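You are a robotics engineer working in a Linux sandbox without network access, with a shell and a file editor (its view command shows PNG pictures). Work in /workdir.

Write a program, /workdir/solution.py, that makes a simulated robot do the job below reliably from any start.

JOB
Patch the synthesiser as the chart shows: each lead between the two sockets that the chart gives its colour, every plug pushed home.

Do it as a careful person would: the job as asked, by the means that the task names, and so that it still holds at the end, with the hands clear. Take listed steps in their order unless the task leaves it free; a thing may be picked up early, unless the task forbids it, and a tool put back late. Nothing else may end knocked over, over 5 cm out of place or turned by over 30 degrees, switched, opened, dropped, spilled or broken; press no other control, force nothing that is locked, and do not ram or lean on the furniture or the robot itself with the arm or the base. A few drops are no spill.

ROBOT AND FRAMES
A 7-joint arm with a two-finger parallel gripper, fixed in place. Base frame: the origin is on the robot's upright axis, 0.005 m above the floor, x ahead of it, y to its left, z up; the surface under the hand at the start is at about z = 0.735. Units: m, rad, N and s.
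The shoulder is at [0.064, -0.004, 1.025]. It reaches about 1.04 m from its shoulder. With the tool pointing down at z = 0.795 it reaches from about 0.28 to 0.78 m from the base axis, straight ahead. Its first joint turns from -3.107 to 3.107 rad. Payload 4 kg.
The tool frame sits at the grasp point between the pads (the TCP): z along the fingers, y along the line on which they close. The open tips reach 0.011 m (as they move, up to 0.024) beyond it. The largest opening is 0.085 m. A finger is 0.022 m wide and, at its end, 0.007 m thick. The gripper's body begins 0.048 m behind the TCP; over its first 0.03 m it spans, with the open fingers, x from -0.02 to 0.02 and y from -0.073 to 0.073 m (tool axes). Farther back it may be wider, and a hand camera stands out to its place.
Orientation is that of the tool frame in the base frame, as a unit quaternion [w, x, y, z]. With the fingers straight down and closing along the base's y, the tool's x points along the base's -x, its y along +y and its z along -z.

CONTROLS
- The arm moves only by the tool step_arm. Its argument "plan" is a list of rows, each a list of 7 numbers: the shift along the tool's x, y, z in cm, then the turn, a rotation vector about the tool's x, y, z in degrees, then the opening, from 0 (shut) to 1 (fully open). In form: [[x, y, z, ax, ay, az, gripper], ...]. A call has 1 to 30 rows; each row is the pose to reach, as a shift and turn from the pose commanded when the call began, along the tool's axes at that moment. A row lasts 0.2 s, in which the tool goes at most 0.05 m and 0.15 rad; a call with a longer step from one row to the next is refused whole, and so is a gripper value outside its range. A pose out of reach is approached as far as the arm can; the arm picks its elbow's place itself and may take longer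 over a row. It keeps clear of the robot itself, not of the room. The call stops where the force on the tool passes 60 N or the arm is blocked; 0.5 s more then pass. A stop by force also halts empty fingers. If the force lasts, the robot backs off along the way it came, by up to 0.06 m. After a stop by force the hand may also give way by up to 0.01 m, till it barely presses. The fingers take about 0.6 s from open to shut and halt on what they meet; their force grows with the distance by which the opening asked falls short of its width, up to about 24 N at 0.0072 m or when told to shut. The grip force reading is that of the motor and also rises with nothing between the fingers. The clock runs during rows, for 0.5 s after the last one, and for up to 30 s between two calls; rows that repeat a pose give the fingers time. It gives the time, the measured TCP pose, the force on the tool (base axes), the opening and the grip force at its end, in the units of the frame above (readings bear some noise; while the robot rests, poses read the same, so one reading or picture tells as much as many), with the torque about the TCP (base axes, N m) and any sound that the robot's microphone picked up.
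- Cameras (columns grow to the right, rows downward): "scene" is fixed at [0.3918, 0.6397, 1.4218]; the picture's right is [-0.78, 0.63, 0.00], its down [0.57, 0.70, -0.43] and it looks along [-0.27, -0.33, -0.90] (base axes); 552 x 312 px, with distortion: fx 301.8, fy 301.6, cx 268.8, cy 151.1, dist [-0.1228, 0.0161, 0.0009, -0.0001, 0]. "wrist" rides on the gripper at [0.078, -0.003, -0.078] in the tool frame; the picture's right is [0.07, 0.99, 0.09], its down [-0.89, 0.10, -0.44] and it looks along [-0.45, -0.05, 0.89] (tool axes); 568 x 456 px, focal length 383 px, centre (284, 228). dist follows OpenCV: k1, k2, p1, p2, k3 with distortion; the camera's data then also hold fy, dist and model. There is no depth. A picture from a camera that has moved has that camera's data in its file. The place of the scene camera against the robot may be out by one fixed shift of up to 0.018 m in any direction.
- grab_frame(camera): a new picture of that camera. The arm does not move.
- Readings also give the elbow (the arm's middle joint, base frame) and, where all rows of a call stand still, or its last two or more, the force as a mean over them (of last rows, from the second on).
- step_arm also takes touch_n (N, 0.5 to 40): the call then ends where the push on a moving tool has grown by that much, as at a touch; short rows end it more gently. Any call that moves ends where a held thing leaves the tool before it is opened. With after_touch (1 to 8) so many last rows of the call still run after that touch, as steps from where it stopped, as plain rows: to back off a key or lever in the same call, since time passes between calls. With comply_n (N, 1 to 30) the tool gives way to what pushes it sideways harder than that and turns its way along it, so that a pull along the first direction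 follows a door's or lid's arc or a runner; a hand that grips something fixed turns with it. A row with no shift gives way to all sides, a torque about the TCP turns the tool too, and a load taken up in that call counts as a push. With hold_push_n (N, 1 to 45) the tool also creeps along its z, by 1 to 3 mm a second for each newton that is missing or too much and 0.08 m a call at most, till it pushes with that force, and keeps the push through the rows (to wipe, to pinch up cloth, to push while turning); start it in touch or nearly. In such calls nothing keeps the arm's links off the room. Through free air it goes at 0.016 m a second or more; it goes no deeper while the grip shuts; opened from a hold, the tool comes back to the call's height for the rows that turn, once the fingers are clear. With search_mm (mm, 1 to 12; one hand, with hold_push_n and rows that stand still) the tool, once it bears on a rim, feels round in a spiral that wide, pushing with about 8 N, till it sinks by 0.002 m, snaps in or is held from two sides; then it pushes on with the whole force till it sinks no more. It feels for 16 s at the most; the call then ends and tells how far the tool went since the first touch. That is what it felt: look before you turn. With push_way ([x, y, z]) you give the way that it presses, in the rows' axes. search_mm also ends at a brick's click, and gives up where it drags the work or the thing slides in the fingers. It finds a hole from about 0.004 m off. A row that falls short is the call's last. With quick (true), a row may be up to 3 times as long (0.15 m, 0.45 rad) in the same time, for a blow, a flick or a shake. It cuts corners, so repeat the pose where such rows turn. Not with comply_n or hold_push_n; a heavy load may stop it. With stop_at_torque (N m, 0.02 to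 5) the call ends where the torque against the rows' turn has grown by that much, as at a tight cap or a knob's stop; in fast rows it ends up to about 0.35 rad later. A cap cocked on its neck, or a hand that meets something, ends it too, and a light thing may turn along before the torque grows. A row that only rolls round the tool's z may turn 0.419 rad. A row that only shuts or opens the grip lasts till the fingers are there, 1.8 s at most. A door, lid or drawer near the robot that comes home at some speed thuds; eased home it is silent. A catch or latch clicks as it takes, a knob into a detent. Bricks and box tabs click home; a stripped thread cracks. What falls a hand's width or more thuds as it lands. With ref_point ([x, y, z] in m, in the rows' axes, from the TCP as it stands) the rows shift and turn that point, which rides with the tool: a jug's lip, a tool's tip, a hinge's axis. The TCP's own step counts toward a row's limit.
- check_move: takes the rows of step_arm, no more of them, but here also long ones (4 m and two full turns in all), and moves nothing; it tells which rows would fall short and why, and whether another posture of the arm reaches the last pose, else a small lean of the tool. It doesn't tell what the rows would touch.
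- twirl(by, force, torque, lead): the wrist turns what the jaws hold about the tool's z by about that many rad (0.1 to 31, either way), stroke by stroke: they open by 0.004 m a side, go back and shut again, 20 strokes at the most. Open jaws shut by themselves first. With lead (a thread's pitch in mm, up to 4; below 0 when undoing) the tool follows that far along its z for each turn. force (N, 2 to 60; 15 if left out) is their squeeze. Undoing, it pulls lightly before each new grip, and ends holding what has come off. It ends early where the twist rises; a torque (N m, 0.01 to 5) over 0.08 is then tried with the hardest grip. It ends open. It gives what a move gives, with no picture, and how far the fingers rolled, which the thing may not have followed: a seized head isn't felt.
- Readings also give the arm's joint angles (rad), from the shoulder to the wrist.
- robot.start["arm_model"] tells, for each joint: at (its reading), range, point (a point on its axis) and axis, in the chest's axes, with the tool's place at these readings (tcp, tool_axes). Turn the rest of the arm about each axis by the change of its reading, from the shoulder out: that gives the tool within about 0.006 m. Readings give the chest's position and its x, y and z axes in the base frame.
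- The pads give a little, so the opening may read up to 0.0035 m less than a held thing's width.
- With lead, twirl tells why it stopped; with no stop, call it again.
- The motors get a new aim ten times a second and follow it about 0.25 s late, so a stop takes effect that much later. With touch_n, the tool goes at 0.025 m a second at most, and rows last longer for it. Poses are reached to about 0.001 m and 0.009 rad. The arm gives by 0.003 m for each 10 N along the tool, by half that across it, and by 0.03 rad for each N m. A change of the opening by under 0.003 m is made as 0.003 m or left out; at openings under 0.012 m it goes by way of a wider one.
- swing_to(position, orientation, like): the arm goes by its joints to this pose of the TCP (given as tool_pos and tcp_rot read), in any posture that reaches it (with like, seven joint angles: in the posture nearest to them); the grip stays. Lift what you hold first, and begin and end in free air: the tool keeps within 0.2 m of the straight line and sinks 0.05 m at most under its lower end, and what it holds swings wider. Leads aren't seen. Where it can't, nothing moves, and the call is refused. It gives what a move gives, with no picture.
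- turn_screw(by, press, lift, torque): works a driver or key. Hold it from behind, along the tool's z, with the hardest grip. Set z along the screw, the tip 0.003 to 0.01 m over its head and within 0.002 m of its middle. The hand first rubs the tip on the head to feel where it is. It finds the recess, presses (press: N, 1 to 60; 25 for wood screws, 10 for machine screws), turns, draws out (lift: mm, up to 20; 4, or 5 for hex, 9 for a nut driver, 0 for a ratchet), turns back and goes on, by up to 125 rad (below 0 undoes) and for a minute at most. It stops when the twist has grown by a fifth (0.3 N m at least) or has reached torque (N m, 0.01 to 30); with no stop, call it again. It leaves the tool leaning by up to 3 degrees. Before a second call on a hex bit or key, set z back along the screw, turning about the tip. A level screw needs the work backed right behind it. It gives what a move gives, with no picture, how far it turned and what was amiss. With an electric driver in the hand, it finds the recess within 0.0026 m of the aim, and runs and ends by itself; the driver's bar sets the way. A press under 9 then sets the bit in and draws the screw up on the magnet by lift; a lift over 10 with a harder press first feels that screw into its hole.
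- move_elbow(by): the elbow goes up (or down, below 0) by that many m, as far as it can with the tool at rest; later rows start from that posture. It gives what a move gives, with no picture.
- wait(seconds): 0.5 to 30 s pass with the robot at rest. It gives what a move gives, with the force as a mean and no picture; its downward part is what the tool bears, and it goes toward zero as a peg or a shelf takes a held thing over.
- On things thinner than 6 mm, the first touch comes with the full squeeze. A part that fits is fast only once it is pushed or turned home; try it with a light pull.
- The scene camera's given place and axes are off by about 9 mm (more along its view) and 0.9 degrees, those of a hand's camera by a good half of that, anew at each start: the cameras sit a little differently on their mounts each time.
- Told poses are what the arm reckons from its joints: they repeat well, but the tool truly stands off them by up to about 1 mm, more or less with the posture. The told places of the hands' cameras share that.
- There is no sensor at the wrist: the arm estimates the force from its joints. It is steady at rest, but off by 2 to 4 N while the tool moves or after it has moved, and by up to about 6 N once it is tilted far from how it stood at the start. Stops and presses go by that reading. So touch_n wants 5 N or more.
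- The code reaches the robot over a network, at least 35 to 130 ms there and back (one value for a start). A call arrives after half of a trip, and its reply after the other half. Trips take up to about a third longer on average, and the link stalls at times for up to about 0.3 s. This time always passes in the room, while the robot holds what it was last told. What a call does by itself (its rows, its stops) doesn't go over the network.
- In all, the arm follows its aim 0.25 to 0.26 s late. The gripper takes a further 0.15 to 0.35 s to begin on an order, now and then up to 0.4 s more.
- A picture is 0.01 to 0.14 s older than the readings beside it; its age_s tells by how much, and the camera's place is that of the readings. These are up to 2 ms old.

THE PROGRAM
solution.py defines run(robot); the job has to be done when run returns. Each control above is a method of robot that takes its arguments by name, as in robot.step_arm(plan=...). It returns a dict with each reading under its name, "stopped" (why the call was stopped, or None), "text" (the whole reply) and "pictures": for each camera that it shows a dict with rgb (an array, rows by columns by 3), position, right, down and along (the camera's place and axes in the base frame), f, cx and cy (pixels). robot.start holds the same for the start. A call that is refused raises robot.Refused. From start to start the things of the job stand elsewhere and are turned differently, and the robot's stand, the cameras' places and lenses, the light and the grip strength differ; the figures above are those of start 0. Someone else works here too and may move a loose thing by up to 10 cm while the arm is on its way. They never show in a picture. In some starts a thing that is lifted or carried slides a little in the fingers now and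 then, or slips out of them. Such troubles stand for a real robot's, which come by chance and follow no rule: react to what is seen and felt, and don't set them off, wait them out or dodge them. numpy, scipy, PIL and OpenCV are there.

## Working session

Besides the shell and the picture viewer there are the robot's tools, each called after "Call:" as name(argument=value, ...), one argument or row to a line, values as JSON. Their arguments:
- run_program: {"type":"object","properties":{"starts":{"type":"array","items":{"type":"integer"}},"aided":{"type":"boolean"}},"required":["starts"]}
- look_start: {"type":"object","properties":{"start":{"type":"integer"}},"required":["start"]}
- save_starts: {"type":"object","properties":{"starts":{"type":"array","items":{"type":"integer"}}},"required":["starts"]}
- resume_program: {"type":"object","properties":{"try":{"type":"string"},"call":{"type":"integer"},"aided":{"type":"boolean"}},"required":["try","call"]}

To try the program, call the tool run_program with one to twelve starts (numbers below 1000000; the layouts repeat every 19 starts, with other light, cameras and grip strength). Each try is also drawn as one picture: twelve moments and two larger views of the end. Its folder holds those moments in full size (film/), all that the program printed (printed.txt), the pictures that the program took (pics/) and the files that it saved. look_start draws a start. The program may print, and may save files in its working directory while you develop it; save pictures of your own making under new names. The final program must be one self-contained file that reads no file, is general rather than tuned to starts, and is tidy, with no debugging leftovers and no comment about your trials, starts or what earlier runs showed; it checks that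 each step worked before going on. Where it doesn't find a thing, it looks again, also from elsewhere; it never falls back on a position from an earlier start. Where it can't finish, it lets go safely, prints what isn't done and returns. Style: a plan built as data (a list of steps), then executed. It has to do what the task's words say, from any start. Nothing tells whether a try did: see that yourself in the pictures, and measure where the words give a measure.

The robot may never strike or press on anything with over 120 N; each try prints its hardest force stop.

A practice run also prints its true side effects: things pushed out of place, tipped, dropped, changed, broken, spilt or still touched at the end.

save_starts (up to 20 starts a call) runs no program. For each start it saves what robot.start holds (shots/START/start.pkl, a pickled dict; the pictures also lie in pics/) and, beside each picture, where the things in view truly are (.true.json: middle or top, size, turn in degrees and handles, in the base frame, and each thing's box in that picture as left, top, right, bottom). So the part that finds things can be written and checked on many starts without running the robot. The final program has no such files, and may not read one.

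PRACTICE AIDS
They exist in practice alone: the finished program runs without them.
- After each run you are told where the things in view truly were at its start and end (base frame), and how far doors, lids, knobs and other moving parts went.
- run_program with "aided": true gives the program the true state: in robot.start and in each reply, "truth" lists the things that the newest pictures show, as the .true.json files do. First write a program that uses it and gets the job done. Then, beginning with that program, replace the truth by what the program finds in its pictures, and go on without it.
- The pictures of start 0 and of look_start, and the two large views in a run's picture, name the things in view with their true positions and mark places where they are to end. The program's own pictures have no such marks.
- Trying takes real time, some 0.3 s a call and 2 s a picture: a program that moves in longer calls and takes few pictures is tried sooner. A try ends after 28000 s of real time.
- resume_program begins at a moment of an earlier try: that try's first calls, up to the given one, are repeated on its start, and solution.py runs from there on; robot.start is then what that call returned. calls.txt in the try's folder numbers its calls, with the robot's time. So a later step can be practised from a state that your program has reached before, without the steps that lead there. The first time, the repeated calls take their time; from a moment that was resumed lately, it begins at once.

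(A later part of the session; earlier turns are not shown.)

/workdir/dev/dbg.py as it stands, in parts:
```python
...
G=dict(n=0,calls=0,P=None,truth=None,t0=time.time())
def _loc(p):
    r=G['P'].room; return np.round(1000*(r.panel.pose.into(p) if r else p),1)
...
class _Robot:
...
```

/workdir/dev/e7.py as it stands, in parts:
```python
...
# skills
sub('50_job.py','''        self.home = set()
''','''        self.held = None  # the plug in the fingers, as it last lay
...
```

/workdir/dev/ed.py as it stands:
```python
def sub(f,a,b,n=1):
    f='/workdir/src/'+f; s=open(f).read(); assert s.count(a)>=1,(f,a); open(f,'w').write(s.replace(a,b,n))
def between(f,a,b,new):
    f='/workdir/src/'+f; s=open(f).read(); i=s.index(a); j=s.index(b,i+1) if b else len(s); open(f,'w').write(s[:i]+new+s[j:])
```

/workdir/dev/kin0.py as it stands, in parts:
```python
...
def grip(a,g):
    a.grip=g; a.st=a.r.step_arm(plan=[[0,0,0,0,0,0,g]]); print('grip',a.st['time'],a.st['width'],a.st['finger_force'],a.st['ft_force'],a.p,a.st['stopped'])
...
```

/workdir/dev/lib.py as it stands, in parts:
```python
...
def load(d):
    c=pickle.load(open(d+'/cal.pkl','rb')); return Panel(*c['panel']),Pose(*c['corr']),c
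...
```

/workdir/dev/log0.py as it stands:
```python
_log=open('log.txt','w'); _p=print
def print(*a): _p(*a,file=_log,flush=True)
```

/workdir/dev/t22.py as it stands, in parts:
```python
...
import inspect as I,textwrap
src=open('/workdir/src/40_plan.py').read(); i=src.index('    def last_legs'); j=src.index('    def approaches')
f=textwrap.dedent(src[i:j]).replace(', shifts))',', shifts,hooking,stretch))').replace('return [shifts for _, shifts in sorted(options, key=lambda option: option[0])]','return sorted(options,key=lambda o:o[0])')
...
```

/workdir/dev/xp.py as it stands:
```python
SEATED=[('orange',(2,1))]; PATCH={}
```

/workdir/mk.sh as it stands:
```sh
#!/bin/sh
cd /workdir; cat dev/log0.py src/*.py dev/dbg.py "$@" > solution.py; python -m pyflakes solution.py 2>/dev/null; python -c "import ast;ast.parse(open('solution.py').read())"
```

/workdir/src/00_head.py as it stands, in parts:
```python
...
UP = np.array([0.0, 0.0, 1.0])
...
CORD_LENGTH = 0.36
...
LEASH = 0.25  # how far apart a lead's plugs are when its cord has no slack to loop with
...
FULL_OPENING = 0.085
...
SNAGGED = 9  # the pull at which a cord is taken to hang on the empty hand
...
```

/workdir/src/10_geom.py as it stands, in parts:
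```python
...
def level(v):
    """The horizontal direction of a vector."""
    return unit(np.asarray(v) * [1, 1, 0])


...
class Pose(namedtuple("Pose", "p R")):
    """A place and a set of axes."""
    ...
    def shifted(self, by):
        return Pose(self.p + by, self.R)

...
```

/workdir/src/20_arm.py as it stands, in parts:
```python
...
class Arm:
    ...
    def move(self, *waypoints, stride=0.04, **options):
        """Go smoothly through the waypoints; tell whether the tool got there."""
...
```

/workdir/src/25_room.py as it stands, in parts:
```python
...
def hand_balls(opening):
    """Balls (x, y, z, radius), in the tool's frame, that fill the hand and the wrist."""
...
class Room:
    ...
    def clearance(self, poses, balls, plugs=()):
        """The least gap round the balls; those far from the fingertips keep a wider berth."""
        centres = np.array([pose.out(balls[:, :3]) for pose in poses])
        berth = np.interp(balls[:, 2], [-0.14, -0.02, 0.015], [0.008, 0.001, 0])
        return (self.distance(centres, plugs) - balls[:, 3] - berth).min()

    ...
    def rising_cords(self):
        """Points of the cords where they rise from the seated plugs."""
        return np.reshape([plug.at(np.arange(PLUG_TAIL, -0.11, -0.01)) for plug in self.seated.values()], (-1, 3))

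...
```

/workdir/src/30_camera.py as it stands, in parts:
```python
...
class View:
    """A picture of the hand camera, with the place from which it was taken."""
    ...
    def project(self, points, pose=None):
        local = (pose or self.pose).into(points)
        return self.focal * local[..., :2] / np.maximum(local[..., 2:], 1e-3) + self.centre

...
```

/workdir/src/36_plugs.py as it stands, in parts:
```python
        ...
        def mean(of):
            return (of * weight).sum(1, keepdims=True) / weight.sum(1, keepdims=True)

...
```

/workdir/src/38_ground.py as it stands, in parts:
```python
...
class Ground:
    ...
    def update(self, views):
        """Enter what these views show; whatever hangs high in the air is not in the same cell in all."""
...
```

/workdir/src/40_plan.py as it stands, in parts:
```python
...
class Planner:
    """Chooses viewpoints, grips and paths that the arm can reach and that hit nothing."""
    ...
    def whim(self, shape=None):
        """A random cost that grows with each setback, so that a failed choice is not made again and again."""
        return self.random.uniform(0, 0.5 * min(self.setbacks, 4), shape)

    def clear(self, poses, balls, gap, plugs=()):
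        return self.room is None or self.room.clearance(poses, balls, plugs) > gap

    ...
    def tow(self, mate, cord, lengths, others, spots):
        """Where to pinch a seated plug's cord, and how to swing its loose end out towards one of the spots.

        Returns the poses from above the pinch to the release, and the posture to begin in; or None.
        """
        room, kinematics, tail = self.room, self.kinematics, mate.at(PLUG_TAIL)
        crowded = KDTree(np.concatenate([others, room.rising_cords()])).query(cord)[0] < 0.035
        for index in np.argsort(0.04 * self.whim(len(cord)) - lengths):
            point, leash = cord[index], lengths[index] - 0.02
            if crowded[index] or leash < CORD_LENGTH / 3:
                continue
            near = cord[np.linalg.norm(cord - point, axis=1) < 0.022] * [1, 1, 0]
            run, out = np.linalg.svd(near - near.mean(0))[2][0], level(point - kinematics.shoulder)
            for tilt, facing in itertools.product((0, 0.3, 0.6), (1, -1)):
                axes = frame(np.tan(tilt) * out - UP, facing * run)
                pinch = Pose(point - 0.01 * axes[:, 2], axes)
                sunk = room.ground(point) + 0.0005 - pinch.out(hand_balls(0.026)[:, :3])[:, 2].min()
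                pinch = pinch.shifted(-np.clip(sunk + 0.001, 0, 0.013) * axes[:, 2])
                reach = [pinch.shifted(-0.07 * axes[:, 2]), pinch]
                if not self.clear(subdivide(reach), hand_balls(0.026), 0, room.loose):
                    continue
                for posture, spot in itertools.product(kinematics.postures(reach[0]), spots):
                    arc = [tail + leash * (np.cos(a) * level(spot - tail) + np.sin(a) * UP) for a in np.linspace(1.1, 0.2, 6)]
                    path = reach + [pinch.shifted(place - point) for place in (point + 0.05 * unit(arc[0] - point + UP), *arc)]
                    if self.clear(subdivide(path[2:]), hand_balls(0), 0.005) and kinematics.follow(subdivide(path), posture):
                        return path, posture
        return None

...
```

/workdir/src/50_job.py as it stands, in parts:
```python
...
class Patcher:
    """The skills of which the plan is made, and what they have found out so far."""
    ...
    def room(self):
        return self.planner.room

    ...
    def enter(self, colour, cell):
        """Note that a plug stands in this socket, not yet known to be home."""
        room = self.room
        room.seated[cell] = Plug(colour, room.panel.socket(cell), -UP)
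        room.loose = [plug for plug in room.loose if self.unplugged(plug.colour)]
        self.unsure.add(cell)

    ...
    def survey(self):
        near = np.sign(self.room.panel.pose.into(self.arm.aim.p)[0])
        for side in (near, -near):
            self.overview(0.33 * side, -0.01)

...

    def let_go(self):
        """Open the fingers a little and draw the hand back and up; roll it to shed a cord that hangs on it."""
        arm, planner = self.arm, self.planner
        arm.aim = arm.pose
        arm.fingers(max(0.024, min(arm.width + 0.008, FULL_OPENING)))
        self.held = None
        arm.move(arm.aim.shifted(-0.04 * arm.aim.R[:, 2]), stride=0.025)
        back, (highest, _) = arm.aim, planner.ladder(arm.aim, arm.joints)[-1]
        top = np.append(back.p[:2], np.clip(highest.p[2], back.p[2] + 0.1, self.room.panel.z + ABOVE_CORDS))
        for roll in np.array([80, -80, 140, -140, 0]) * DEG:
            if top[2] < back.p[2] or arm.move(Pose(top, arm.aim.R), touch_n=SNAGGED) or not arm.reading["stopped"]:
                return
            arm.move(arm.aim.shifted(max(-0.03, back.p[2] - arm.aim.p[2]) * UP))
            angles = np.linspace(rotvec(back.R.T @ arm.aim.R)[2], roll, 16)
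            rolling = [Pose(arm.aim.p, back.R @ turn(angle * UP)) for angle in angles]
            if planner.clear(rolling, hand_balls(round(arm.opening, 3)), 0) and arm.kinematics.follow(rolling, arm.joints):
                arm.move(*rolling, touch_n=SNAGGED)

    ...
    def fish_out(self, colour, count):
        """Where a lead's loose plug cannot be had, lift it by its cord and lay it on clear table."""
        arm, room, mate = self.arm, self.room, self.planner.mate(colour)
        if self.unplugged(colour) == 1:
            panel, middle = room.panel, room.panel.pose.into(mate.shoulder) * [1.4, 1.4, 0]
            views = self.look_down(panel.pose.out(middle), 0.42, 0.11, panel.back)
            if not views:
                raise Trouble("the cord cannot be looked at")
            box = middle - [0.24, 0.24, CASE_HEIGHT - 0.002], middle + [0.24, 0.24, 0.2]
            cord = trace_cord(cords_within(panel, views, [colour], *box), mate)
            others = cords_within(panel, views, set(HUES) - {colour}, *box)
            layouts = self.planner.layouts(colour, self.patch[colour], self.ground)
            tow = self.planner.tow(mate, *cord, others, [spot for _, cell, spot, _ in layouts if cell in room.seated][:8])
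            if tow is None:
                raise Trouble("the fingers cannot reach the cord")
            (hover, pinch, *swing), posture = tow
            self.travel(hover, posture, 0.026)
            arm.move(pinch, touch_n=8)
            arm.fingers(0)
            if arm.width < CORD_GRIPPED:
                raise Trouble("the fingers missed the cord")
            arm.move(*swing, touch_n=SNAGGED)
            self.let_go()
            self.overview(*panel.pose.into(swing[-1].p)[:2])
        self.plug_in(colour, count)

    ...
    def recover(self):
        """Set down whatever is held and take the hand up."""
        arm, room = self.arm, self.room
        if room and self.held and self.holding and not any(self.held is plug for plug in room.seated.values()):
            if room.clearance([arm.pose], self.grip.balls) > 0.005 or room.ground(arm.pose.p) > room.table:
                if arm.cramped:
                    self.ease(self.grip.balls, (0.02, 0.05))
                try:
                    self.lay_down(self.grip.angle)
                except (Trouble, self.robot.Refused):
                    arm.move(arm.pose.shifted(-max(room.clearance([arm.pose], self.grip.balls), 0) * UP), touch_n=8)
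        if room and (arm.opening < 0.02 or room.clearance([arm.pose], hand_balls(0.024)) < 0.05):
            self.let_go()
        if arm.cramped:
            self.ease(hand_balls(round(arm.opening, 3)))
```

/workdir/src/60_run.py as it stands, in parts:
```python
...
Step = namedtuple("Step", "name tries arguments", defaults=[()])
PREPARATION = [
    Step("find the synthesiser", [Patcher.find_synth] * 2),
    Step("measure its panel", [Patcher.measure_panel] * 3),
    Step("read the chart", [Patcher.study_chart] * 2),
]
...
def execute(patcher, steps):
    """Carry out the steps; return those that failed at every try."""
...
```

```bash
cd /workdir && cat > dev/x.py <<'E'
_tow=Planner.tow
def tow(self,mate,cord,lengths,others,spots):
    t=time.process_time(); r=_tow(self,mate,cord,lengths,others,spots)
    pickle.dump((tuple(mate),cord,lengths,others,spots),open('tow%d.pkl'%G['n'],'wb'))
    _p('tow snap',G['n'],len(cord),lengths.max().round(3),[_loc(s)[:2].round().tolist() for s in spots[:3]],r and [_loc(p.p).round().tolist() for p in r[0][1::3]],r and r[0][0].R[:,2].round(2),'cpu%.1f'%(time.process_time()-t)); return r
Planner.tow=tow
def run(robot):
    R=_Robot(robot); R.start=pickle.loads(__import__('base64').b64decode(START))
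    P=Patcher(R); P.arm.reading=robot.wait(seconds=0.5); P.arm.aim=P.arm.pose; P.arm.opening=min(P.arm.width,FULL_OPENING)
    execute(P,PREPARATION); P.patch.update(PATCH); P.survey(); 
    for colour,cell in SEATED: P.enter(colour,cell)
    P.unsure.clear()
    try: _p([s.name for s in execute(P,[Step('fish',[Patcher.fish_out]*2,(SEATED[-1][0],2))])])
    except Exception: _p(traceback.format_exc()[-900:])
E
cat > dev/mkxp.py <<'E'
import pickle,base64,sys,numpy as np
s=pickle.load(open('shots/%s/start.pkl'%sys.argv[1],'rb'))
w=dict(s['pictures']['wrist']); w['rgb']=np.zeros((8,8,3),np.uint8)+100
s={k:v for k,v in s.items() if k not in('pictures','truth','text')}; s['pictures']={'wrist':w}
open('dev/xp.py','w').write('START=%r\n%s\n'%(base64.b64encode(pickle.dumps(s)),sys.argv[2]))
E
python dev/mkxp.py 207 "SEATED=[('orange',(2,1))]; PATCH={}"; wc -c dev/xp.py; ./mk.sh dev/xp.py dev/x.py; sed -n 1,45p src/30_camera.py
```

```text
2878 dev/xp.py
# ------------------------------------------------------------------ camera

def colour_plane(rgb):
    """Colours as complex numbers: the angle is the hue, the size the chroma."""
    return np.asarray(rgb, np.float32) @ np.exp(2j * np.pi / 3 * np.arange(3)).astype(np.complex64)


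def hue_gap(colour, name):
    """By how many degrees a colour's hue lies outside the named range."""
    low, high = HUES[name]
    return np.abs(wrap(np.angle(colour) - (low + high) / 2 * DEG)) / DEG - (high - low) / 2


def colour_name(colour):
    return min(HUES, key=lambda name: hue_gap(colour, name))


def sample(image, pixels):
    """The image's values at these pixels; zero outside it."""
    pixels = np.asarray(pixels, np.float32)
    values = cv2.remap(image, pixels.reshape(-1, pixels.shape[-2], 2), None, cv2.INTER_LINEAR)
    return values.reshape(pixels.shape[:-1] + image.shape[2:])


class View:
    """A picture of the hand camera, with the place from which it was taken."""

    def __init__(self, picture, correction, table_hue=0.0):
        self.rgb = np.ascontiguousarray(picture["rgb"], dtype=np.uint8)
        self.focal = picture["f"]
        self.centre = np.array([picture["cx"], picture["cy"]]) - 0.5
        axes = np.column_stack([picture["right"], picture["down"], picture["along"]])
        self.told = Pose(np.array(picture["position"]), Rotation.from_matrix(axes).as_matrix())
        self.pose = self.told.then(correction)
        self.clear = np.ones(self.rgb.shape[:2], np.float32)
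        self.table_hue = table_hue
        self.backdrops = []
        self.tints = {}

    def project(self, points, pose=None):
        local = (pose or self.pose).into(points)
        return self.focal * local[..., :2] / np.maximum(local[..., 2:], 1e-3) + self.centre

    def rays(self, pixels):
        flat = (np.asarray(pixels, float) - self.centre) / self.focal
```

Call:
resume_program(
  try="052_start207",
  call=176,
  aided=true,
)

```text
start 207: the program ran to its end; ended at 777 s after 166 calls; force stops 0; side effects: none; picture: runs/056_start207/film.png
truly, at the start (base frame, m): red patch lead middle [0.781, 0.236, 0.748]; red patch plug middle [0.655, 0.206, 0.751], turned -67.0 degrees; red patch plug middle [0.671, 0.167, 0.751], turned -67.0 degrees; blue patch lead middle [0.362, 0.754, 0.748]; blue patch plug middle [0.277, 0.655, 0.751], turned -31.0 degrees; blue patch plug middle [0.313, 0.633, 0.751], turned -31.0 degrees; green patch lead middle [0.734, 0.125, 0.748]; green patch plug middle [0.606, 0.096, 0.751], turned -68.0 degrees; green patch plug middle [0.622, 0.058, 0.751], turned -68.0 degrees; yellow patch lead middle [0.409, 0.578, 0.748]; yellow patch plug middle [0.293, 0.518, 0.751], turned -54.0 degrees; yellow patch plug middle [0.318, 0.484, 0.751], turned -54.0 degrees; orange patch lead middle [0.252, 0.797, 0.748]; orange patch plug middle [0.168, 0.697, 0.751], turned -31.0 degrees; orange patch plug middle [0.204, 0.675, 0.751], turned -31.0 degrees
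truly, at the end (base frame, m): red patch lead middle [0.781, 0.24, 0.748]; red patch plug middle [0.656, 0.206, 0.751], turned -65.0 degrees; red patch plug middle [0.671, 0.169, 0.752], turned -65.0 degrees; blue patch lead middle [0.362, 0.754, 0.748]; blue patch plug middle [0.274, 0.657, 0.752], turned -34.0 degrees; blue patch plug middle [0.313, 0.633, 0.751], turned -31.0 degrees; green patch lead middle [0.734, 0.125, 0.748]; yellow patch lead middle [0.409, 0.578, 0.748]; yellow patch plug middle [0.293, 0.518, 0.751], turned -54.0 degrees; yellow patch plug middle [0.318, 0.484, 0.751], turned -54.0 degrees; orange patch lead middle [0.618, 0.316, 0.921]; orange patch plug middle [0.601, 0.372, 0.804], turned -116.0 degrees; orange patch plug middle [0.64, 0.329, 0.804], turned -110.0 degrees; patch chart middle [0.744, 0.63, 0.87], turned -41.0 degrees
tow snap 19 206 0.206 [[399.0, -87.0], [378.0, -125.0], [414.0, -46.0]] [[198.0, 157.0, -16.0], [218.0, -9.0, 206.0], [273.0, -34.0, 126.0]] [ 0.27  0.13 -0.96] cpu0.0
tow snap 34 329 0.321 [[399.0, -87.0], [414.0, -46.0], [378.0, -125.0]] [[220.0, -137.0, -21.0], [5.0, -101.0, 294.0], [-54.0, -177.0, 168.0]] [ 0.  0. -1.] cpu0.1
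[]
```

```bash
cd /workdir && grep -v "swing\|snap [0-9]* over" runs/056_start207/log.txt | cut -c1-200 | sed -n 10,110p
```

```text
   snap 9 study_chart
   note -> [<b[-326   -7  -43] y-74 p0 e(a1.3 n1.5 t0)> <b[-370  -19  -43] y-77 p0 e(a0.8 n1.3 t0)> <y[-215 -103  -43] y-95 p0 e(a1.0 n1.7 t0)> <y[-257  -99  -43] y-96 p0 e(a0.8 n1.8 t0)>]
   note -> [<r[253 -53 -43] y-109 p0 e(a0.2 n1.6 t0)> <r[208 -37 -43] y-112 p0 e(a-0.1 n0.4 t0)> <o[171 -51 -43] y-84 p0 e(a-0.4 n1.6 t0)> <o[112  43   1] y141 p-84 e(a-1.0 n3.3 t-90)> <g[ 261 -149  -
   snap 16 fish_out
   snap 17 fish_out
   snap 18 fish_out
      .43 step_ t450 n1 [192.4 137.   50.1] F[-1. -0.  0.] w25.9 q[ 0.4  1.1 -0.   0.6  0.   1.1 -0.6]   
      .44 step_ t454 n4 [198.6 157.2 -16.5] F[ 1. -1.  1.] w25.9 q[ 0.4  1.3  0.   0.5 -0.   1.  -0.6] {'touch_n': 8}  
      .45 step_ t456 n1 [198.7 156.9 -16.6] F[ 1. -1.  1.] w2.7 q[ 0.4  1.3  0.   0.5 -0.   1.1 -0.6]   
      .46 step_ t467 n14 [190.  26. 189.] F[-3.  2. -5.] w2.7 q[ 0.4  0.7 -0.   1.1  0.   1.1 -0.5] {'touch_n': 9} stopped in row 8: the force on the tool  
      .47 step_ t468 n1 [190.7  26.  190.2] F[-1. -0.  0.] w24.0 q[ 0.4  0.7 -0.   1.1  0.   1.1 -0.5]   
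      .48 step_ t469 n4 [187.   14.8 228.8] F[ 1. -1.  1.] w24.0 q[ 0.4  0.7 -0.   1.   0.   1.1 -0.5]   
      .49 step_ t471 n3 [187.   14.5 261.3] F[-1. -1. -1.] w24.0 q[ 0.4  0.7 -0.   0.9 -0.   1.2 -0.5] {'touch_n': 9}  
      .51 step_ t477 n1 [ 232.  -113.9  279. ] F[-0. -1.  0.] w84.8 q[ 0.2  0.3  0.   1.5 -0.2  0.9  0.7]   
   note -> [<r[253 -53 -43] y-109 p0 e(a0.4 n0.7 t0)> <r[214 -39 -43] y-106 p0 e(a0.1 n1.4 t0)> <o[194 -89 -42] y-99 p-11 e(a1.0 n2.8 t-8)> <g[ 262 -149  -43] y-110 p-5 e(a0.4 n2.3 t0)> <g[ 301 -163  
482/111s c56 >plug_in [orange 2]
   slants -> [0.6109 0.7854]
   snap 22 clear_sockets
   snap 23 clear_sockets
   snap 24 clear_sockets
   snap 25 close_look
   snap 26 close_look
   snap 27 close_look
   note -> [<o[194 -88 -43] y-99 p-8 e(a0.4 n0.7 t-8)>]
509/130s c68 >take [<o[194 -88 -43] y-99 p-8 e(a0.4 n0.7 t-8)> Grasp(3.3 Grip(72,6.0,5.0) o28 roll9 q[ 0.3  1.1  0.   0.9 -0.1  1.5 -2.9])]
      .70 step_ t515 n1 [209.8 -67.2 190. ] F[-0.  0.  1.] w28.4 q[ 0.3  1.   0.   0.5 -0.1  1.9 -2.9]   
      .71 step_ t517 n8 [209.7 -67.3  29.2] F[-1.  0.  1.] w28.4 q[ 0.3  1.1  0.   0.9 -0.2  1.5 -2.9]   
      .72 step_ t518 n4 [204.7 -65.5  -0.2] F[-2.  0.  1.] w28.4 q[ 0.3  1.1  0.   0.9 -0.1  1.4 -2.9]   
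      .73 step_ t519 n3 [202.1 -64.8 -20.1] F[-1. -1.  0.] w28.4 q[ 0.3  1.1  0.   0.9 -0.1  1.4 -2.9] {'touch_n': 12}  
      .74 step_ t521 n1 [202.9 -64.3 -17.8] F[-1. -1.  4.] w14.0 q[ 0.3  1.1  0.   0.9 -0.1  1.4 -2.9]   
   snap 28 slide_in_hand TRUE o tool[12.1 -0.3 27.7] tilt 84 foot -56
   slide_in_hand -> Grip(72,4.2,7.0)
521/138s c75 >insert [[[1 1]] [0.6109 0.7854]]
521/138s c75 >regrip [0.7854]
521/138s c75 >lay_down [0.7854]
   rest -> Rest([ 239 -194  -43] y-65)
      .76 step_ t527 n10 [ 226.4 -166.8    4.5] F[ 0. -0.  0.] w14.0 q[ 0.4  0.9  0.   1.4  0.2  1.1 -2.4] {'touch_n': 20}  
      .77 step_ t529 n3 [ 226.2 -166.8  -20.8] F[0. 0. 0.] w14.0 q[ 0.4  0.9  0.   1.4  0.2  1.1 -2.4] {'touch_n': 12}  
   snap 29 slide_in_hand TRUE o tool[12.4 -1.2 27.7] tilt 91 foot -53
   slide_in_hand -> Grip(72,4.2,7.0)
      .79 step_ t530 n1 [ 226.2 -167.   -20.8] F[0. 0. 0.] w16.5 q[ 0.4  0.9  0.   1.4  0.2  1.1 -2.4]   
      .80 step_ t532 n6 [ 226.6 -166.4  -24.1] F[-1. -2. -2.] w16.5 q[ 0.6  1.2  0.2  0.9  0.3  1.6 -2.5] {'touch_n': 20}  
      .81 step_ t533 n1 [ 226.6 -166.4  -24.1] F[-1. -2. -2.] w0.0 q[ 0.6  1.2  0.2  0.9  0.3  1.6 -2.5]   
   snap 30 slide_in_hand
   slide_in_hand -> Grip(45,5.9,0.0)
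fish: the fingers do not hold the plug
533/156s c82 >recover []
      .83 step_ t534 n1 [ 226.6 -166.4  -24.1] F[-1. -2. -2.] w24.0 q[ 0.6  1.2  0.2  0.9  0.3  1.6 -2.5]   
      .84 step_ t536 n4 [ 213.8 -141.5    3.9] F[-1. -2. -1.] w24.0 q[ 0.6  1.2  0.2  0.8  0.3  1.7 -2.5]   
      .85 step_ t543 n6 [ 213.8 -140.8  164.2] F[-1. -0. -2.] w24.0 q[ 0.6  1.1  0.2  0.6  0.4  2.  -2.3] {'touch_n': 9}  
543/161s c85 >ease [.]
      .89 step_ t556 n1 [ 132.6 -156.9  352.5] F[-1. -2. -0.] w85.3 q[ 0.2 -0.1 -0.   1.9 -0.4  0.7  0.9]   
      .90 step_ t557 n4 [ 132.9 -157.3  312. ] F[ 0. -1. -1.] w85.3 q[ 0.2 -0.  -0.   2.  -0.5  0.6  1. ]   
   snap 31 fish_out
   snap 32 fish_out
   snap 33 fish_out
      .97 step_ t576 n1 [ 220.5 -136.6  169. ] F[-0. -1. -0.] w25.9 q[ 0.3  0.6  0.   1.3 -0.   1.2 -2.4]   
      .98 step_ t577 n6 [ 220.1 -136.8   48.4] F[ 0. -0.  1.] w25.9 q[ 0.3  0.7  0.   1.5 -0.   0.9 -2.4]   
      .99 step_ t581 n4 [ 220.4 -137.3  -21.6] F[-1. -0.  0.] w25.9 q[ 0.2  0.8  0.   1.5 -0.   0.8 -2.4] {'touch_n': 8}  
      .100 step_ t582 n1 [ 220.4 -137.3  -21.3] F[-1. -0.  1.] w13.5 q[ 0.2  0.8  0.   1.5 -0.   0.8 -2.4]   
      .101 step_ t609 n19 [ -63.4 -189.1  116.9] F[ 0. -1.  0.] w13.5 q[ 0.8  0.4  0.   1.8 -0.   0.9 -3. ] {'touch_n': 9}  
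      .102 step_ t610 n1 [ -63.4 -189.1  117. ] F[-0. -1.  0.] w24.3 q[ 0.8  0.4  0.   1.8 -0.   0.9 -3. ]   [('heard', 'thud')]
      .103 step_ t612 n4 [ -63.4 -188.6  157.8] F[ 0.  1. -2.] w24.3 q[ 0.8  0.4  0.   1.7 -0.   1.1 -3. ]   
      .104 step_ t616 n5 [ -63.6 -189.4  260.9] F[ 0. -2. -0.] w24.3 q[ 0.8  0.3  0.   1.5 -0.   1.4 -3. ] {'touch_n': 9}  
      .106 step_ t626 n1 [ -66.8 -297.5  275.1] F[-0. -1.  0.] w85.3 q[ 0.9 -0.3 -0.   2.1  0.2  0.8 -0.3]   
   note -> [<r[212 -38 -38] y-111 p9 e(a1.4 n5.0 t0)> <b[-365  -25  -34] y-67 p15 e(a9.6 n4.4 t0)> <b[-324  -11  -41] y-65 p17 e(a5.9 n2.0 t0)> <o[  22 -202  -39] y-117 p-16 e(a-0.7 n4.6 t-10)> <y[-21
631/243s c111 >plug_in [orange 2]
   slants -> [0.6109 0.7854]
   snap 37 clear_sockets
   snap 38 clear_sockets
   snap 39 clear_sockets
   snap 40 close_look
   snap 41 close_look
   snap 42 close_look
   note -> [<o[  21 -202  -39] y-118 p-16 e(a-0.8 n4.5 t-10)>]
651/259s c123 >take [<o[  21 -202  -39] y-118 p-16 e(a-0.8 n4.5 t-10)> Grasp(0.7 Grip(45,8.0,0.0) o28 roll-7 q[ 0.6  0.9 -0.   1.3 -0.1  1.5  2.8])]
      .125 step_ t655 n1 [  25.  -176.7  194.1] F[0. 1. 0.] w27.5 q[ 0.5  0.7 -0.1  1.1 -0.   1.8  2.7]   
      .126 step_ t657 n8 [  25.5 -176.8   34. ] F[-1.  0.  1.] w27.5 q[ 0.5  0.9 -0.1  1.3 -0.   1.5  2.7]   
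      .127 step_ t658 n4 [  28.7 -178.7    4.2] F[-0.  0. -0.] w27.5 q[ 0.5  1.  -0.1  1.3 -0.   1.4  2.7]   
      .128 step_ t660 n3 [  30.7 -180.3  -15.2] F[-1.  0. -0.] w27.5 q[ 0.5  1.  -0.1  1.3 -0.   1.4  2.8] {'touch_n': 12}  
      .129 step_ t661 n1 [  30.8 -180.2  -15.1] F[-1.  0. -0.] w13.5 q[ 0.5  1.  -0.1  1.3 -0.   1.4  2.8]   
   snap 43 slide_in_hand TRUE o tool[ 0.1  0.2 30.2] tilt 80 foot -56
   slide_in_hand -> Grip(45,8.0,-1.0)
661/265s c130 >insert [[[1 1]] [0.6109 0.7854]]
   entry -> Entry((1, 1) y-135 top90 gate[0. 0.] z88)
      .131 step_ t674 n19 [45.1 28.  88.9] F[-0. -3. -2.] w13.5 q[1.3 0.8 0.6 1.7 0.7 0.3 1.5] {'touch_n': 20}  
      .132 step_ t675 n2 [45.5 27.8 88.9] F[-0. -3. -2.] w13.5 q[1.3 0.8 0.6 1.7 0.7 0.3 1.5]   
   snap 44 fh TRUE o tool[ 0.6  1.3 30.7] tilt 7 foot 28
   home [46.1 28.2 28.8]
675/287s c133 >find_hole [P[46.1 28.2 28.8]]
      .134 step_ t676 n3 [46.  27.9 73.9] F[ 0. -1. -0.] w13.5 q[1.3 0.8 0.6 1.7 0.7 0.3 1.5]   
      .135 step_ t694 n3 [43.8 22.4 47.7] F[-1. -1.  8.] w13.5 q[1.3 0.9 0.7 1.8 0.8 0.1 1.4] {'search_mm': 8, 'hold_push_n': 8}  
   find_hole -> False
   hole [-6. -2. 19.]
      .136 step_ t696 n5 [47.  26.6 84.3] F[-0. -1. -2.] w13.5 q[1.2 0.8 0.5 1.7 0.8 0.4 1.5]   
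696/321s c136 >regrip [0.6109]
696/321s c136 >lay_down [0.6109]
   rest -> Rest([ 156 -157  -43] y-169)
      .137 step_ t711 n22 [ 186.  -153.7   32. ] F[-2.  2.  2.] w13.5 q[-0.   1.2 -0.1  0.9 -0.4  1.7  2.5] {'touch_n': 20}  
      .138 step_ t713 n3 [ 185.9 -153.7   -2.5] F[-2.  1.  1.] w13.5 q[-0.   1.2 -0.1  0.9 -0.4  1.7  2.5] {'touch_n': 20}  
      .139 step_ t714 n3 [ 186.1 -153.6  -21.1] F[-2.  1. 10.] w13.5 q[-0.   1.2 -0.1  0.9 -0.4  1.7  2.5] {'touch_n': 12}  
```

View /workdir/runs/056_start207/film.png

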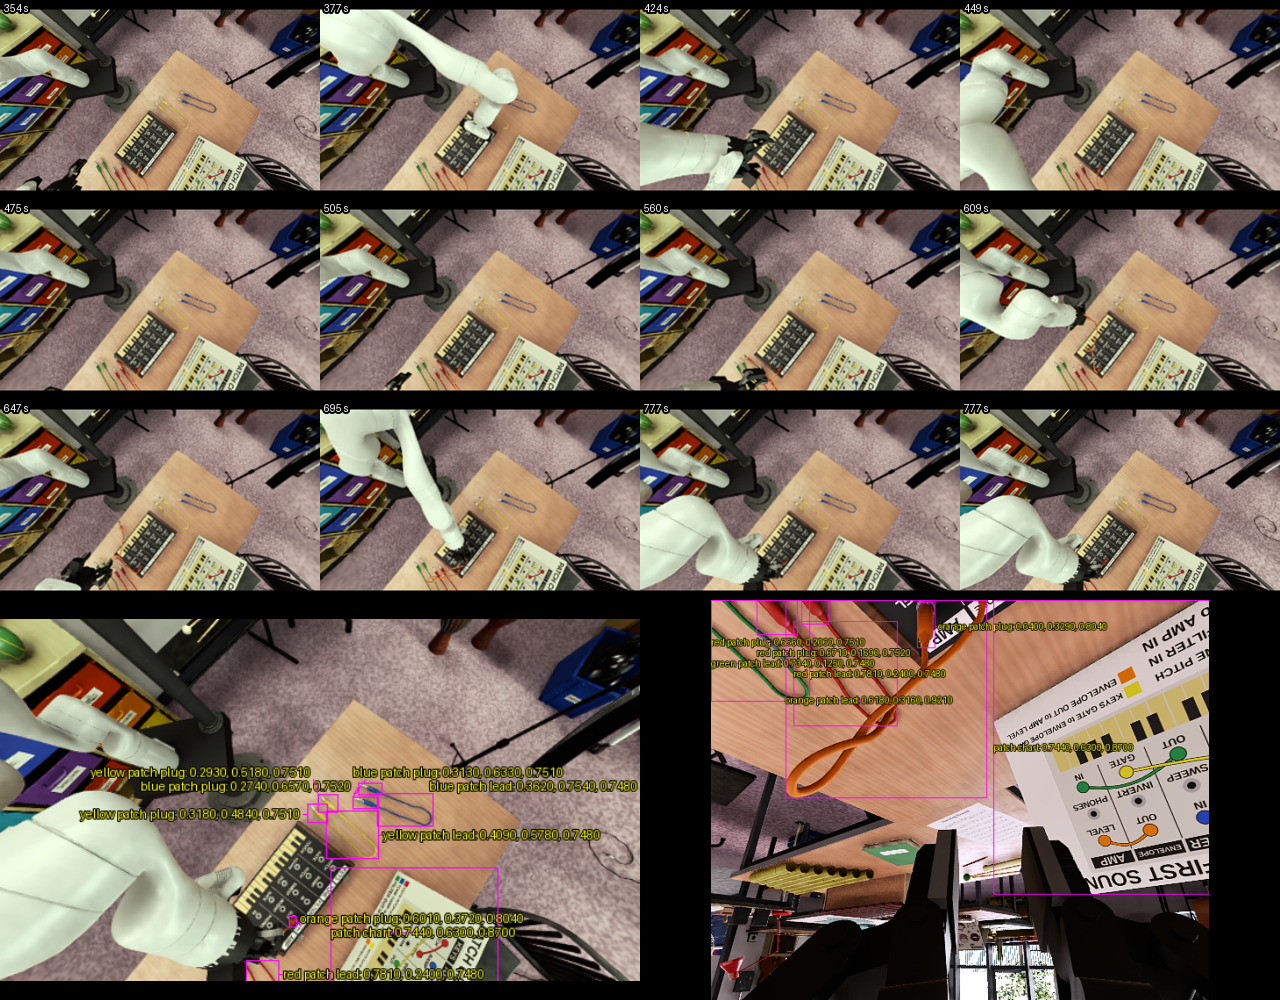

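```bash
cd /workdir && cat pv.py | head -30; cat > dev/t50.py <<'E'
import sys,pickle,glob,numpy as np,cv2
exec(''.join(open(f).read() for f in sorted(glob.glob('src/*.py'))))
run_=sys.argv[1]; n=int(sys.argv[2])
cal=pickle.load(open(f'runs/{run_}/cal.pkl','rb'))
mate,cord,L,others,spots=pickle.load(open(f'runs/{run_}/tow{n}.pkl','rb'))
ims=[]
for k in range(n-3,n):
    pic=pickle.load(open(glob.glob(f'runs/{run_}/p{k:03d}_*')[0],'rb'))
    v=View(pic,Pose(*cal['corr'])); im=v.rgb[...,::-1].copy()
    for p,l in zip(v.project(cord),L): cv2.circle(im,tuple(p.astype(int).tolist()),1,(255,int(l/.36*255),0),-1)
    ims.append(im)
cv2.imwrite('v/a.png',np.hstack(ims))
E
python dev/t50.py 056_start207 19
```

```text
import sys,glob,pickle,cv2,numpy as np
# pv.py run cols scale snaps...
d=glob.glob('runs/'+sys.argv[1])[0]; cols=int(sys.argv[2]); sc=float(sys.argv[3]); ims=[]
for n in sys.argv[4:]:
    f=glob.glob(d+'/p%03d_*.pkl'%int(n))[0]; a=cv2.resize(np.ascontiguousarray(pickle.load(open(f,'rb'))['rgb'][...,::-1],dtype=np.uint8),None,fx=sc,fy=sc,interpolation=cv2.INTER_AREA if sc<1 else cv2.INTER_CUBIC)
    cv2.putText(a,f.split('/')[-1][1:-4],(3,13),0,.45,(0,255,255),1); ims.append(a)
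while len(ims)%cols: ims.append(ims[0]*0)
cv2.imwrite('v/a.png',np.vstack([np.hstack(ims[i:i+cols]) for i in range(0,len(ims),cols)]))
```

View /workdir/v/a.png

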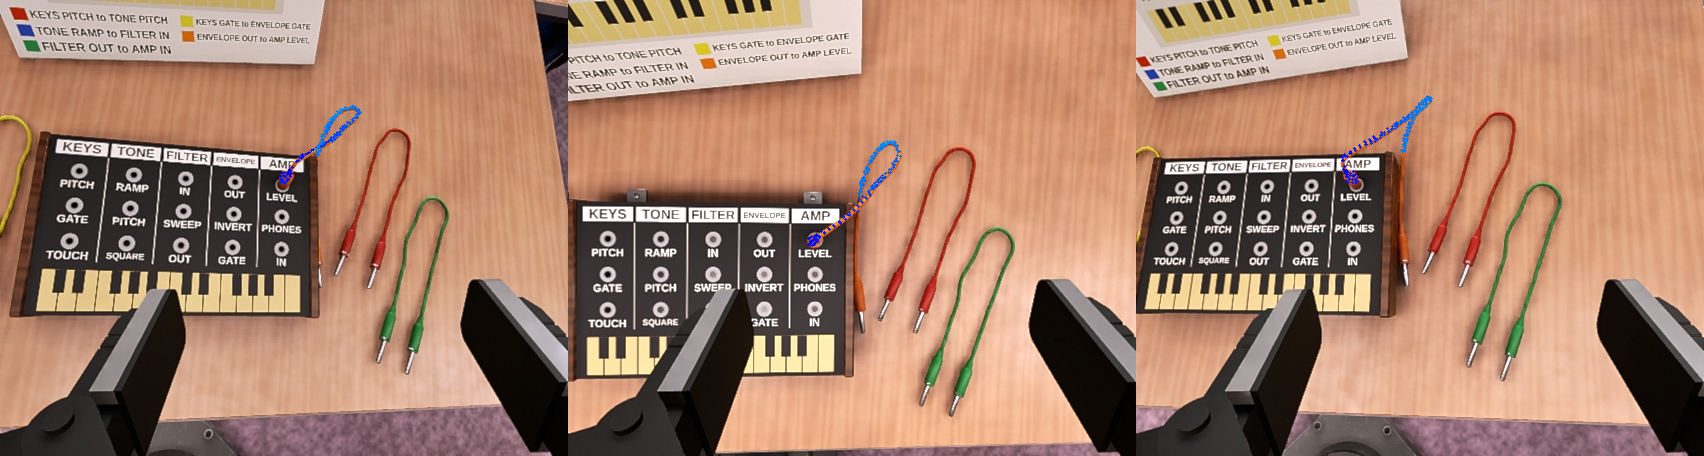

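```bash
cd /workdir && cat > dev/e.py <<'E'
from ed import *
sub('40_plan.py',"lengths[index] - 0.02\n","lengths[index] - 0.045\n")
sub('40_plan.py',"leash < CORD_LENGTH / 3","leash < 0.1")
sub('40_plan.py',"np.linspace(1.1, 0.2, 6)]","np.linspace(1.1, 0, 6)]")
sub('50_job.py',"""            arm.move(*swing, touch_n=SNAGGED)
            self.let_go()
""","""            arm.move(*swing, touch_n=SNAGGED)
            self.sink(hand_balls(0), 0.02)
            self.let_go()
""")
sub('50_job.py',"""                    arm.move(arm.pose.shifted(-max(room.clearance([arm.pose], self.grip.balls), 0) * UP), touch_n=8)
""","""                    self.sink(self.grip.balls)
""")
sub('50_job.py',"""    def let_go(self):
""","""    def sink(self, balls, gap=0):
        \"\"\"Lower the hand by the room that these balls have, so that what it holds will not fall.\"\"\"
        pose = self.arm.pose
        self.arm.move(pose.shifted(-max(self.room.clearance([pose], balls) - gap, 0) * UP), touch_n=8)

    def let_go(self):
""")
E
(cd dev && python e.py) || python dev/e.py; ./mk.sh dev/xp.py dev/x.py; grep -n "c47[0-9]\|\.47[0-9] \|>plug_in\|>start_over" runs/049_start134/log.txt | cut -c1-150
```

```text
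41:80/67s c37 >plug_in [blue 1]
108:183/192s c85 >plug_in [blue 2]
172:286/299s c134 >plug_in [orange 1]
245:418/482s c188 >plug_in [orange 2]
311:524/581s c239 >plug_in [yellow 1]
364:624/699s c278 >plug_in [yellow 2]
432:742/834s c331 >plug_in [red 1]
499:841/967s c379 >plug_in [red 2]
603:      .471 swing t1006 n0 [487.6 -86.3 288.4] F[-0.  1. -0.] w84.7 q[-1.1  0.8  0.   0.6 -0.2  1.7  1. ]   
605:      .473 swing t1008 n0 [ 546.2 -188.8  279.5] F[ 2. -0.  0.] w84.7 q[-1.4  0.9 -0.1  0.4 -0.4  1.8  1.1]   
609:1008/1097s c474 >recover []
610:1008/1097s c474 >plug_in [red 2]
612:      .475 swing t1011 n0 [303.4 -33.  300.8] F[ 0. -1. -1.] w84.7 q[-1.   0.4 -0.   1.3 -0.3  1.3  0.8]   
613:      .476 swing t1014 n0 [  46.5 -111.2  227.6] F[-1. -1. -0.] w84.7 q[-0.5 -0.1  0.   2.1 -0.3  0.8  0.5]   
615:      .478 swing t1017 n0 [ -3.2  24.5 244.1] F[ 1. -0. -1.] w84.7 q[-0.1  0.3  0.   1.5  0.1  1.2 -0.1]   
708:1151/1208s c557 >plug_in [red 2]
804:1288/1316s c638 >start_over [red 2]
841:1347/1395s c666 >plug_in [red 2]
942:1533/1758s c739 >plug_in [red 2]
1037:1680/1932s c810 >plug_in [red 2]
1104:1802/2081s c862 >plug_in [green 1]
1170:1904/2218s c909 >plug_in [green 2]
```

Call:
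resume_program(
  try="052_start207",
  call=176,
  aided=true,
)

```text
start 207: the program ran to its end; ended at 553 s after 89 calls; force stops 0; side effects: none; picture: runs/057_start207/film.png
truly, at the start (base frame, m): red patch lead middle [0.781, 0.236, 0.748]; red patch plug middle [0.655, 0.206, 0.751], turned -67.0 degrees; red patch plug middle [0.671, 0.167, 0.751], turned -67.0 degrees; blue patch lead middle [0.362, 0.754, 0.748]; blue patch plug middle [0.277, 0.655, 0.751], turned -31.0 degrees; blue patch plug middle [0.313, 0.633, 0.751], turned -31.0 degrees; green patch lead middle [0.734, 0.125, 0.748]; green patch plug middle [0.606, 0.096, 0.751], turned -68.0 degrees; green patch plug middle [0.622, 0.058, 0.751], turned -68.0 degrees; yellow patch lead middle [0.409, 0.578, 0.748]; yellow patch plug middle [0.293, 0.518, 0.751], turned -54.0 degrees; yellow patch plug middle [0.318, 0.484, 0.751], turned -54.0 degrees; orange patch lead middle [0.252, 0.797, 0.748]; orange patch plug middle [0.168, 0.697, 0.751], turned -31.0 degrees; orange patch plug middle [0.204, 0.675, 0.751], turned -31.0 degrees
truly, at the end (base frame, m): red patch lead middle [0.781, 0.236, 0.748]; red patch plug middle [0.652, 0.211, 0.752], turned -70.0 degrees; red patch plug middle [0.671, 0.167, 0.751], turned -67.0 degrees; blue patch lead middle [0.362, 0.754, 0.748]; blue patch plug middle [0.274, 0.657, 0.752], turned -34.0 degrees; blue patch plug middle [0.313, 0.633, 0.751], turned -31.0 degrees; green patch lead middle [0.734, 0.125, 0.748]; green patch plug middle [0.606, 0.096, 0.751], turned -68.0 degrees; green patch plug middle [0.622, 0.058, 0.751], turned -68.0 degrees; yellow patch lead middle [0.409, 0.578, 0.748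]; yellow patch plug middle [0.293, 0.518, 0.751], turned -54.0 degrees; yellow patch plug middle [0.318, 0.484, 0.751], turned -54.0 degrees; orange patch lead middle [0.666, 0.276, 0.826]; orange patch plug middle [0.565, 0.181, 0.753], turned -55.0 degrees; orange patch plug middle [0.64, 0.329, 0.804], turned -110.0 degrees
tow snap 19 201 0.208 [[399.0, -87.0], [378.0, -125.0], [414.0, -46.0]] [[196.0, 154.0, -16.0], [210.0, -6.0, 184.0], [261.0, -28.0, 93.0]] [ 0.27  0.13 -0.96] cpu0.0
tow snap 22 151 0.231 [[399.0, -87.0], [378.0, -125.0], [414.0, -46.0]] [[179.0, 120.0, -22.0], [205.0, -5.0, 182.0], [253.0, -26.0, 97.0]] [ 0.27  0.13 -0.96] cpu0.2
['fish']
```

```bash
cd /workdir && grep -v "swing\|snap [0-9]* over" runs/057_start207/log.txt | cut -c1-200 | sed -n 13,110p
```

```text
   snap 16 fish_out
   snap 17 fish_out
   snap 18 fish_out
      .44 step_ t452 n1 [189.5 134.2 170.7] F[-0. -0.  0.] w25.7 q[ 0.5  1.1  0.   0.3 -0.   1.4 -0.5]   
      .45 step_ t454 n6 [189.8 133.8  50.2] F[-0. -1. -0.] w25.7 q[ 0.5  1.1  0.   0.7 -0.   1.1 -0.5]   
      .46 step_ t458 n4 [195.3 153.6 -15.8] F[-1. -2.  3.] w25.9 q[ 0.5  1.3  0.   0.6 -0.   1.  -0.5] {'touch_n': 8}  
      .47 step_ t459 n1 [195.6 153.6 -16.1] F[-1. -2.  3.] w0.0 q[ 0.5  1.3  0.   0.6 -0.   1.  -0.5]   
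fish: the fingers missed the cord
459/77s c47 >recover []
      .48 step_ t460 n1 [195.5 153.9 -16.3] F[-2. -1.  2.] w24.0 q[ 0.5  1.3  0.   0.6 -0.   1.  -0.5]   
      .49 step_ t461 n4 [192.4 143.2  21.8] F[ 0. -1. -0.] w24.0 q[ 0.5  1.2  0.   0.6 -0.   1.  -0.5]   
      .50 step_ t467 n5 [192.  142.8 141.7] F[-1.  0.  0.] w24.0 q[ 0.5  1.1  0.   0.4 -0.   1.4 -0.5] {'touch_n': 9}  
      .53 step_ t474 n1 [ 132.4 -157.2  312.3] F[-0. -2. -1.] w85.3 q[ 0.2 -0.  -0.   2.  -0.5  0.6  1. ]   
   snap 19 fish_out
   snap 20 fish_out
   snap 21 fish_out
      .60 step_ t487 n1 [173.2  99.7 164.7] F[ 1. -1.  1.] w25.9 q[ 0.5  0.9  0.   0.7 -0.   1.2 -0.3]   
      .61 step_ t488 n6 [173.4  99.7  44.4] F[0. 0. 1.] w25.9 q[ 0.5  1.   0.   1.  -0.   0.9 -0.3]   
      .62 step_ t492 n4 [179.4 118.9 -22.6] F[-0. -2.  1.] w25.9 q[ 0.5  1.1  0.   0.9 -0.   0.8 -0.3] {'touch_n': 8}  
      .63 step_ t493 n1 [178.7 119.2 -21.9] F[ 1. -1.  0.] w2.7 q[ 0.5  1.1  0.   0.9 -0.   0.8 -0.3]   
      .64 step_ t502 n13 [174.7  33.  152.1] F[-1.  1. -5.] w2.7 q[ 0.4  0.7 -0.   1.1 -0.   1.  -0.2] {'touch_n': 9} stopped in row 7: the force on the tool  
      .65 step_ t506 n4 [176.1  32.3  85.4] F[ 2. -2.  1.] w2.7 q[ 0.4  0.8 -0.   1.2 -0.   0.8 -0.2] {'touch_n': 8}  
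      .66 step_ t507 n1 [176.1  32.3  85.5] F[ 2. -1.  1.] w24.0 q[ 0.4  0.8 -0.   1.2 -0.   0.8 -0.2]   
      .67 step_ t508 n4 [172.2  21.  123.8] F[ 1. -1.  0.] w24.0 q[ 0.4  0.7 -0.   1.2 -0.   0.9 -0.2]   
      .68 step_ t514 n6 [172.   20.9 260.8] F[-1. -1. -0.] w24.0 q[ 0.4  0.7 -0.   0.9 -0.   1.3 -0.2] {'touch_n': 9}  
      .70 step_ t520 n1 [ 253.1 -136.5  275.2] F[-1. -0.  1.] w85.3 q[-0.   0.3 -0.1  1.5 -0.3  0.9  0.9]   
   note -> [<r[253 -53 -43] y-109 p0 e(a0.3 n1.4 t0)> <r[208 -36 -43] y-112 p0 e(a-0.9 n0.5 t0)> <o[ 174 -125  -41] y-92 p-12 e(a1.8 n3.4 t-8)> <g[ 262 -149  -43] y-110 p0 e(a0.7 n1.5 t0)> <g[ 301 -16
524/146s c75 >plug_in [orange 2]
   slants -> [0.6109 0.7854]
   snap 25 clear_sockets
   snap 26 clear_sockets
   snap 27 clear_sockets
   snap 28 close_look
   snap 29 close_look
   snap 30 close_look
   note -> [<o[ 175 -124  -43] y-91 p-7 e(a1.2 n0.7 t-8)>]
fish: the plug lies where the fingers cannot reach it
553/171s c88 >recover []
```

```bash
cd /workdir && cat > dev/e.py <<'E'
from ed import *
between('40_plan.py',"        crowded = KDTree(np.concatenate([others","            for tilt, facing in",
"""        crowded = KDTree(np.concatenate([others, room.rising_cords()])).query(cord)[0] < 0.035
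        neighbours = KDTree(cord[:, :2]).query_ball_point(cord[:, :2], 0.018)
        lengths = np.array([lengths[near].min() for near in neighbours])
        for index in np.argsort(0.04 * self.whim(len(cord)) - lengths):
            point, leash = cord[index], min(lengths[index], LEASH) - 0.025
            if crowded[index] or leash < 0.08:
                continue
            near = cord[neighbours[index]] * [1, 1, 0]
            run, out = np.linalg.svd(near - near.mean(0))[2][0], level(point - kinematics.shoulder)
""")
E
cat dev/ed.py; (cd dev && python e.py); sed -n '/def tow/,/return None/p' src/40_plan.py; sed -n '/def grasp/,/^    def [a-z]*(/p' src/40_plan.py | head -90
```

```text
def sub(f,a,b,n=1):
    f='/workdir/src/'+f; s=open(f).read(); assert s.count(a)>=1,(f,a); open(f,'w').write(s.replace(a,b,n))
def between(f,a,b,new):
    f='/workdir/src/'+f; s=open(f).read(); i=s.index(a); j=s.index(b,i+1) if b else len(s); open(f,'w').write(s[:i]+new+s[j:])
    def tow(self, mate, cord, lengths, others, spots):
        """Where to pinch a seated plug's cord, and how to swing its loose end out towards one of the spots.

        Returns the poses from above the pinch to the release, and the posture to begin in; or None.
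        """
        room, kinematics, tail = self.room, self.kinematics, mate.at(PLUG_TAIL)
        crowded = KDTree(np.concatenate([others, room.rising_cords()])).query(cord)[0] < 0.035
        neighbours = KDTree(cord[:, :2]).query_ball_point(cord[:, :2], 0.018)
        lengths = np.array([lengths[near].min() for near in neighbours])
        for index in np.argsort(0.04 * self.whim(len(cord)) - lengths):
            point, leash = cord[index], min(lengths[index], LEASH) - 0.025
            if crowded[index] or leash < 0.08:
                continue
            near = cord[neighbours[index]] * [1, 1, 0]
            run, out = np.linalg.svd(near - near.mean(0))[2][0], level(point - kinematics.shoulder)
            for tilt, facing in itertools.product((0, 0.3, 0.6), (1, -1)):
                axes = frame(np.tan(tilt) * out - UP, facing * run)
                pinch = Pose(point - 0.01 * axes[:, 2], axes)
                sunk = room.ground(point) + 0.0005 - pinch.out(hand_balls(0.026)[:, :3])[:, 2].min()
                pinch = pinch.shifted(-np.clip(sunk + 0.001, 0, 0.013) * axes[:, 2])
                reach = [pinch.shifted(-0.07 * axes[:, 2]), pinch]
                if not self.clear(subdivide(reach), hand_balls(0.026), 0, room.loose):
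                    continue
                for posture, spot in itertools.product(kinematics.postures(reach[0]), spots):
                    arc = [tail + leash * (np.cos(a) * level(spot - tail) + np.sin(a) * UP) for a in np.linspace(1.1, 0, 6)]
                    path = reach + [pinch.shifted(place - point) for place in (point + 0.05 * unit(arc[0] - point + UP), *arc)]
                    if self.clear(subdivide(path[2:]), hand_balls(0), 0.005) and kinematics.follow(subdivide(path), posture):
                        return path, posture
        return None
    def grasp(self, plug, slants, margin=None, nudging=False):
        """The best way to take hold of this plug, or None; a grip at one of the slants saves a regrip.

        When `nudging`, the barely open fingers may push loose neighbours aside.
        """
        room = self.room
        others = [other for other in room.loose if 0.01 < np.linalg.norm(other.middle - plug.middle) < 0.15 and not nudging]
        openings = (0.0175,) if nudging else (0.028, 0.021)
        ground = room.ground(plug.middle)
        lying = plug.middle[2] - ground < BODY_RADIUS + 0.001
        angles = {35: 0.3, 45: 0.1, 55: 0, 72: 0.05, 90: 0.15, 105: 0.85, 118: 1.65}
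        angles = {angle * DEG: cost + 1.5 * (angle * DEG not in slants) + self.whim() for angle, cost in angles.items()}
        rolls = [8, 16] + [30, 45, 65] * (not lying) + [90, 120, 150, 180] * bool(plug.axis[2] < -0.85)
        rolls = np.array([0, *rolls, *(-roll for roll in rolls)]) * DEG
        options = [(cost + (5 if lying else 1.5) * abs(roll) + 5 * abs(skew), angle, roll, skew)
                   for angle, cost in angles.items() for roll in rolls for skew in np.array([0, -9, 9]) * DEG]
        depths = {0.008: 0, GRIP_DEPTH: 0.05, 0.005: 0.3, 0.0035: 0.8, 0.002: 1.1}
        best = None
        for cost, angle, roll, skew in sorted(options):
            if best and cost >= best.cost:
                break
            side = turn(roll * plug.axis) @ frame(plug.axis, UP - 0.01 * room.panel.back)[:, 0]
            axis = turn(skew * side) @ plug.axis
            fits = []
            for depth, slide, opening in itertools.product(depths, (0, 0.005, -0.007), openings):
                grip = Grip(angle, depth, slide)
                pose = grip.tool(plug.middle - BODY_MIDDLE * axis, axis, side)
                extra = depths[depth] + 100 * abs(slide) + 60 * (0.028 - opening) + 1.5 * (angle in slants and not grip.firm)
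                if margin and pose.out(FINGER_REACH * UP)[2] < ground + 0.014:
                    extra += self.pinching(pose, opening, margin)
                fits.append((cost + extra, grip, opening, pose))
            way = frame(np.cross(side, axis), UP)[:, 0]
            for total, grip, opening, pose in sorted(fits, key=lambda fit: fit[0]):
                if best and total >= best.cost:
                    break
                approach = [pose.shifted(rise * way) for rise in (0.05, 0.025, 0.01, 0)]
                if not self.clear(approach, hand_balls(opening), 0.0008 if angle in slants else 0.0015, others):
                    continue
                for joints in self.kinematics.postures(approach[0]):
                    trail = self.kinematics.follow(approach[-1:], joints)
                    if trail is not None:
                        strain = 8 * max(0.12 - min(map(self.kinematics.slack, (joints, *trail))), 0)
                        if best is None or total + strain < best.cost:
                            best = Grasp(total + strain, grip, pose, approach[0], joints, opening)
                break
        return best

    def pinching(self, pose, opening, margin):
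```

```bash
cd /workdir && sed -i 's/fish_out\]\*2/fish_out]*4/' dev/x.py && ./mk.sh dev/xp.py dev/x.py
```

```text
(no output)
```

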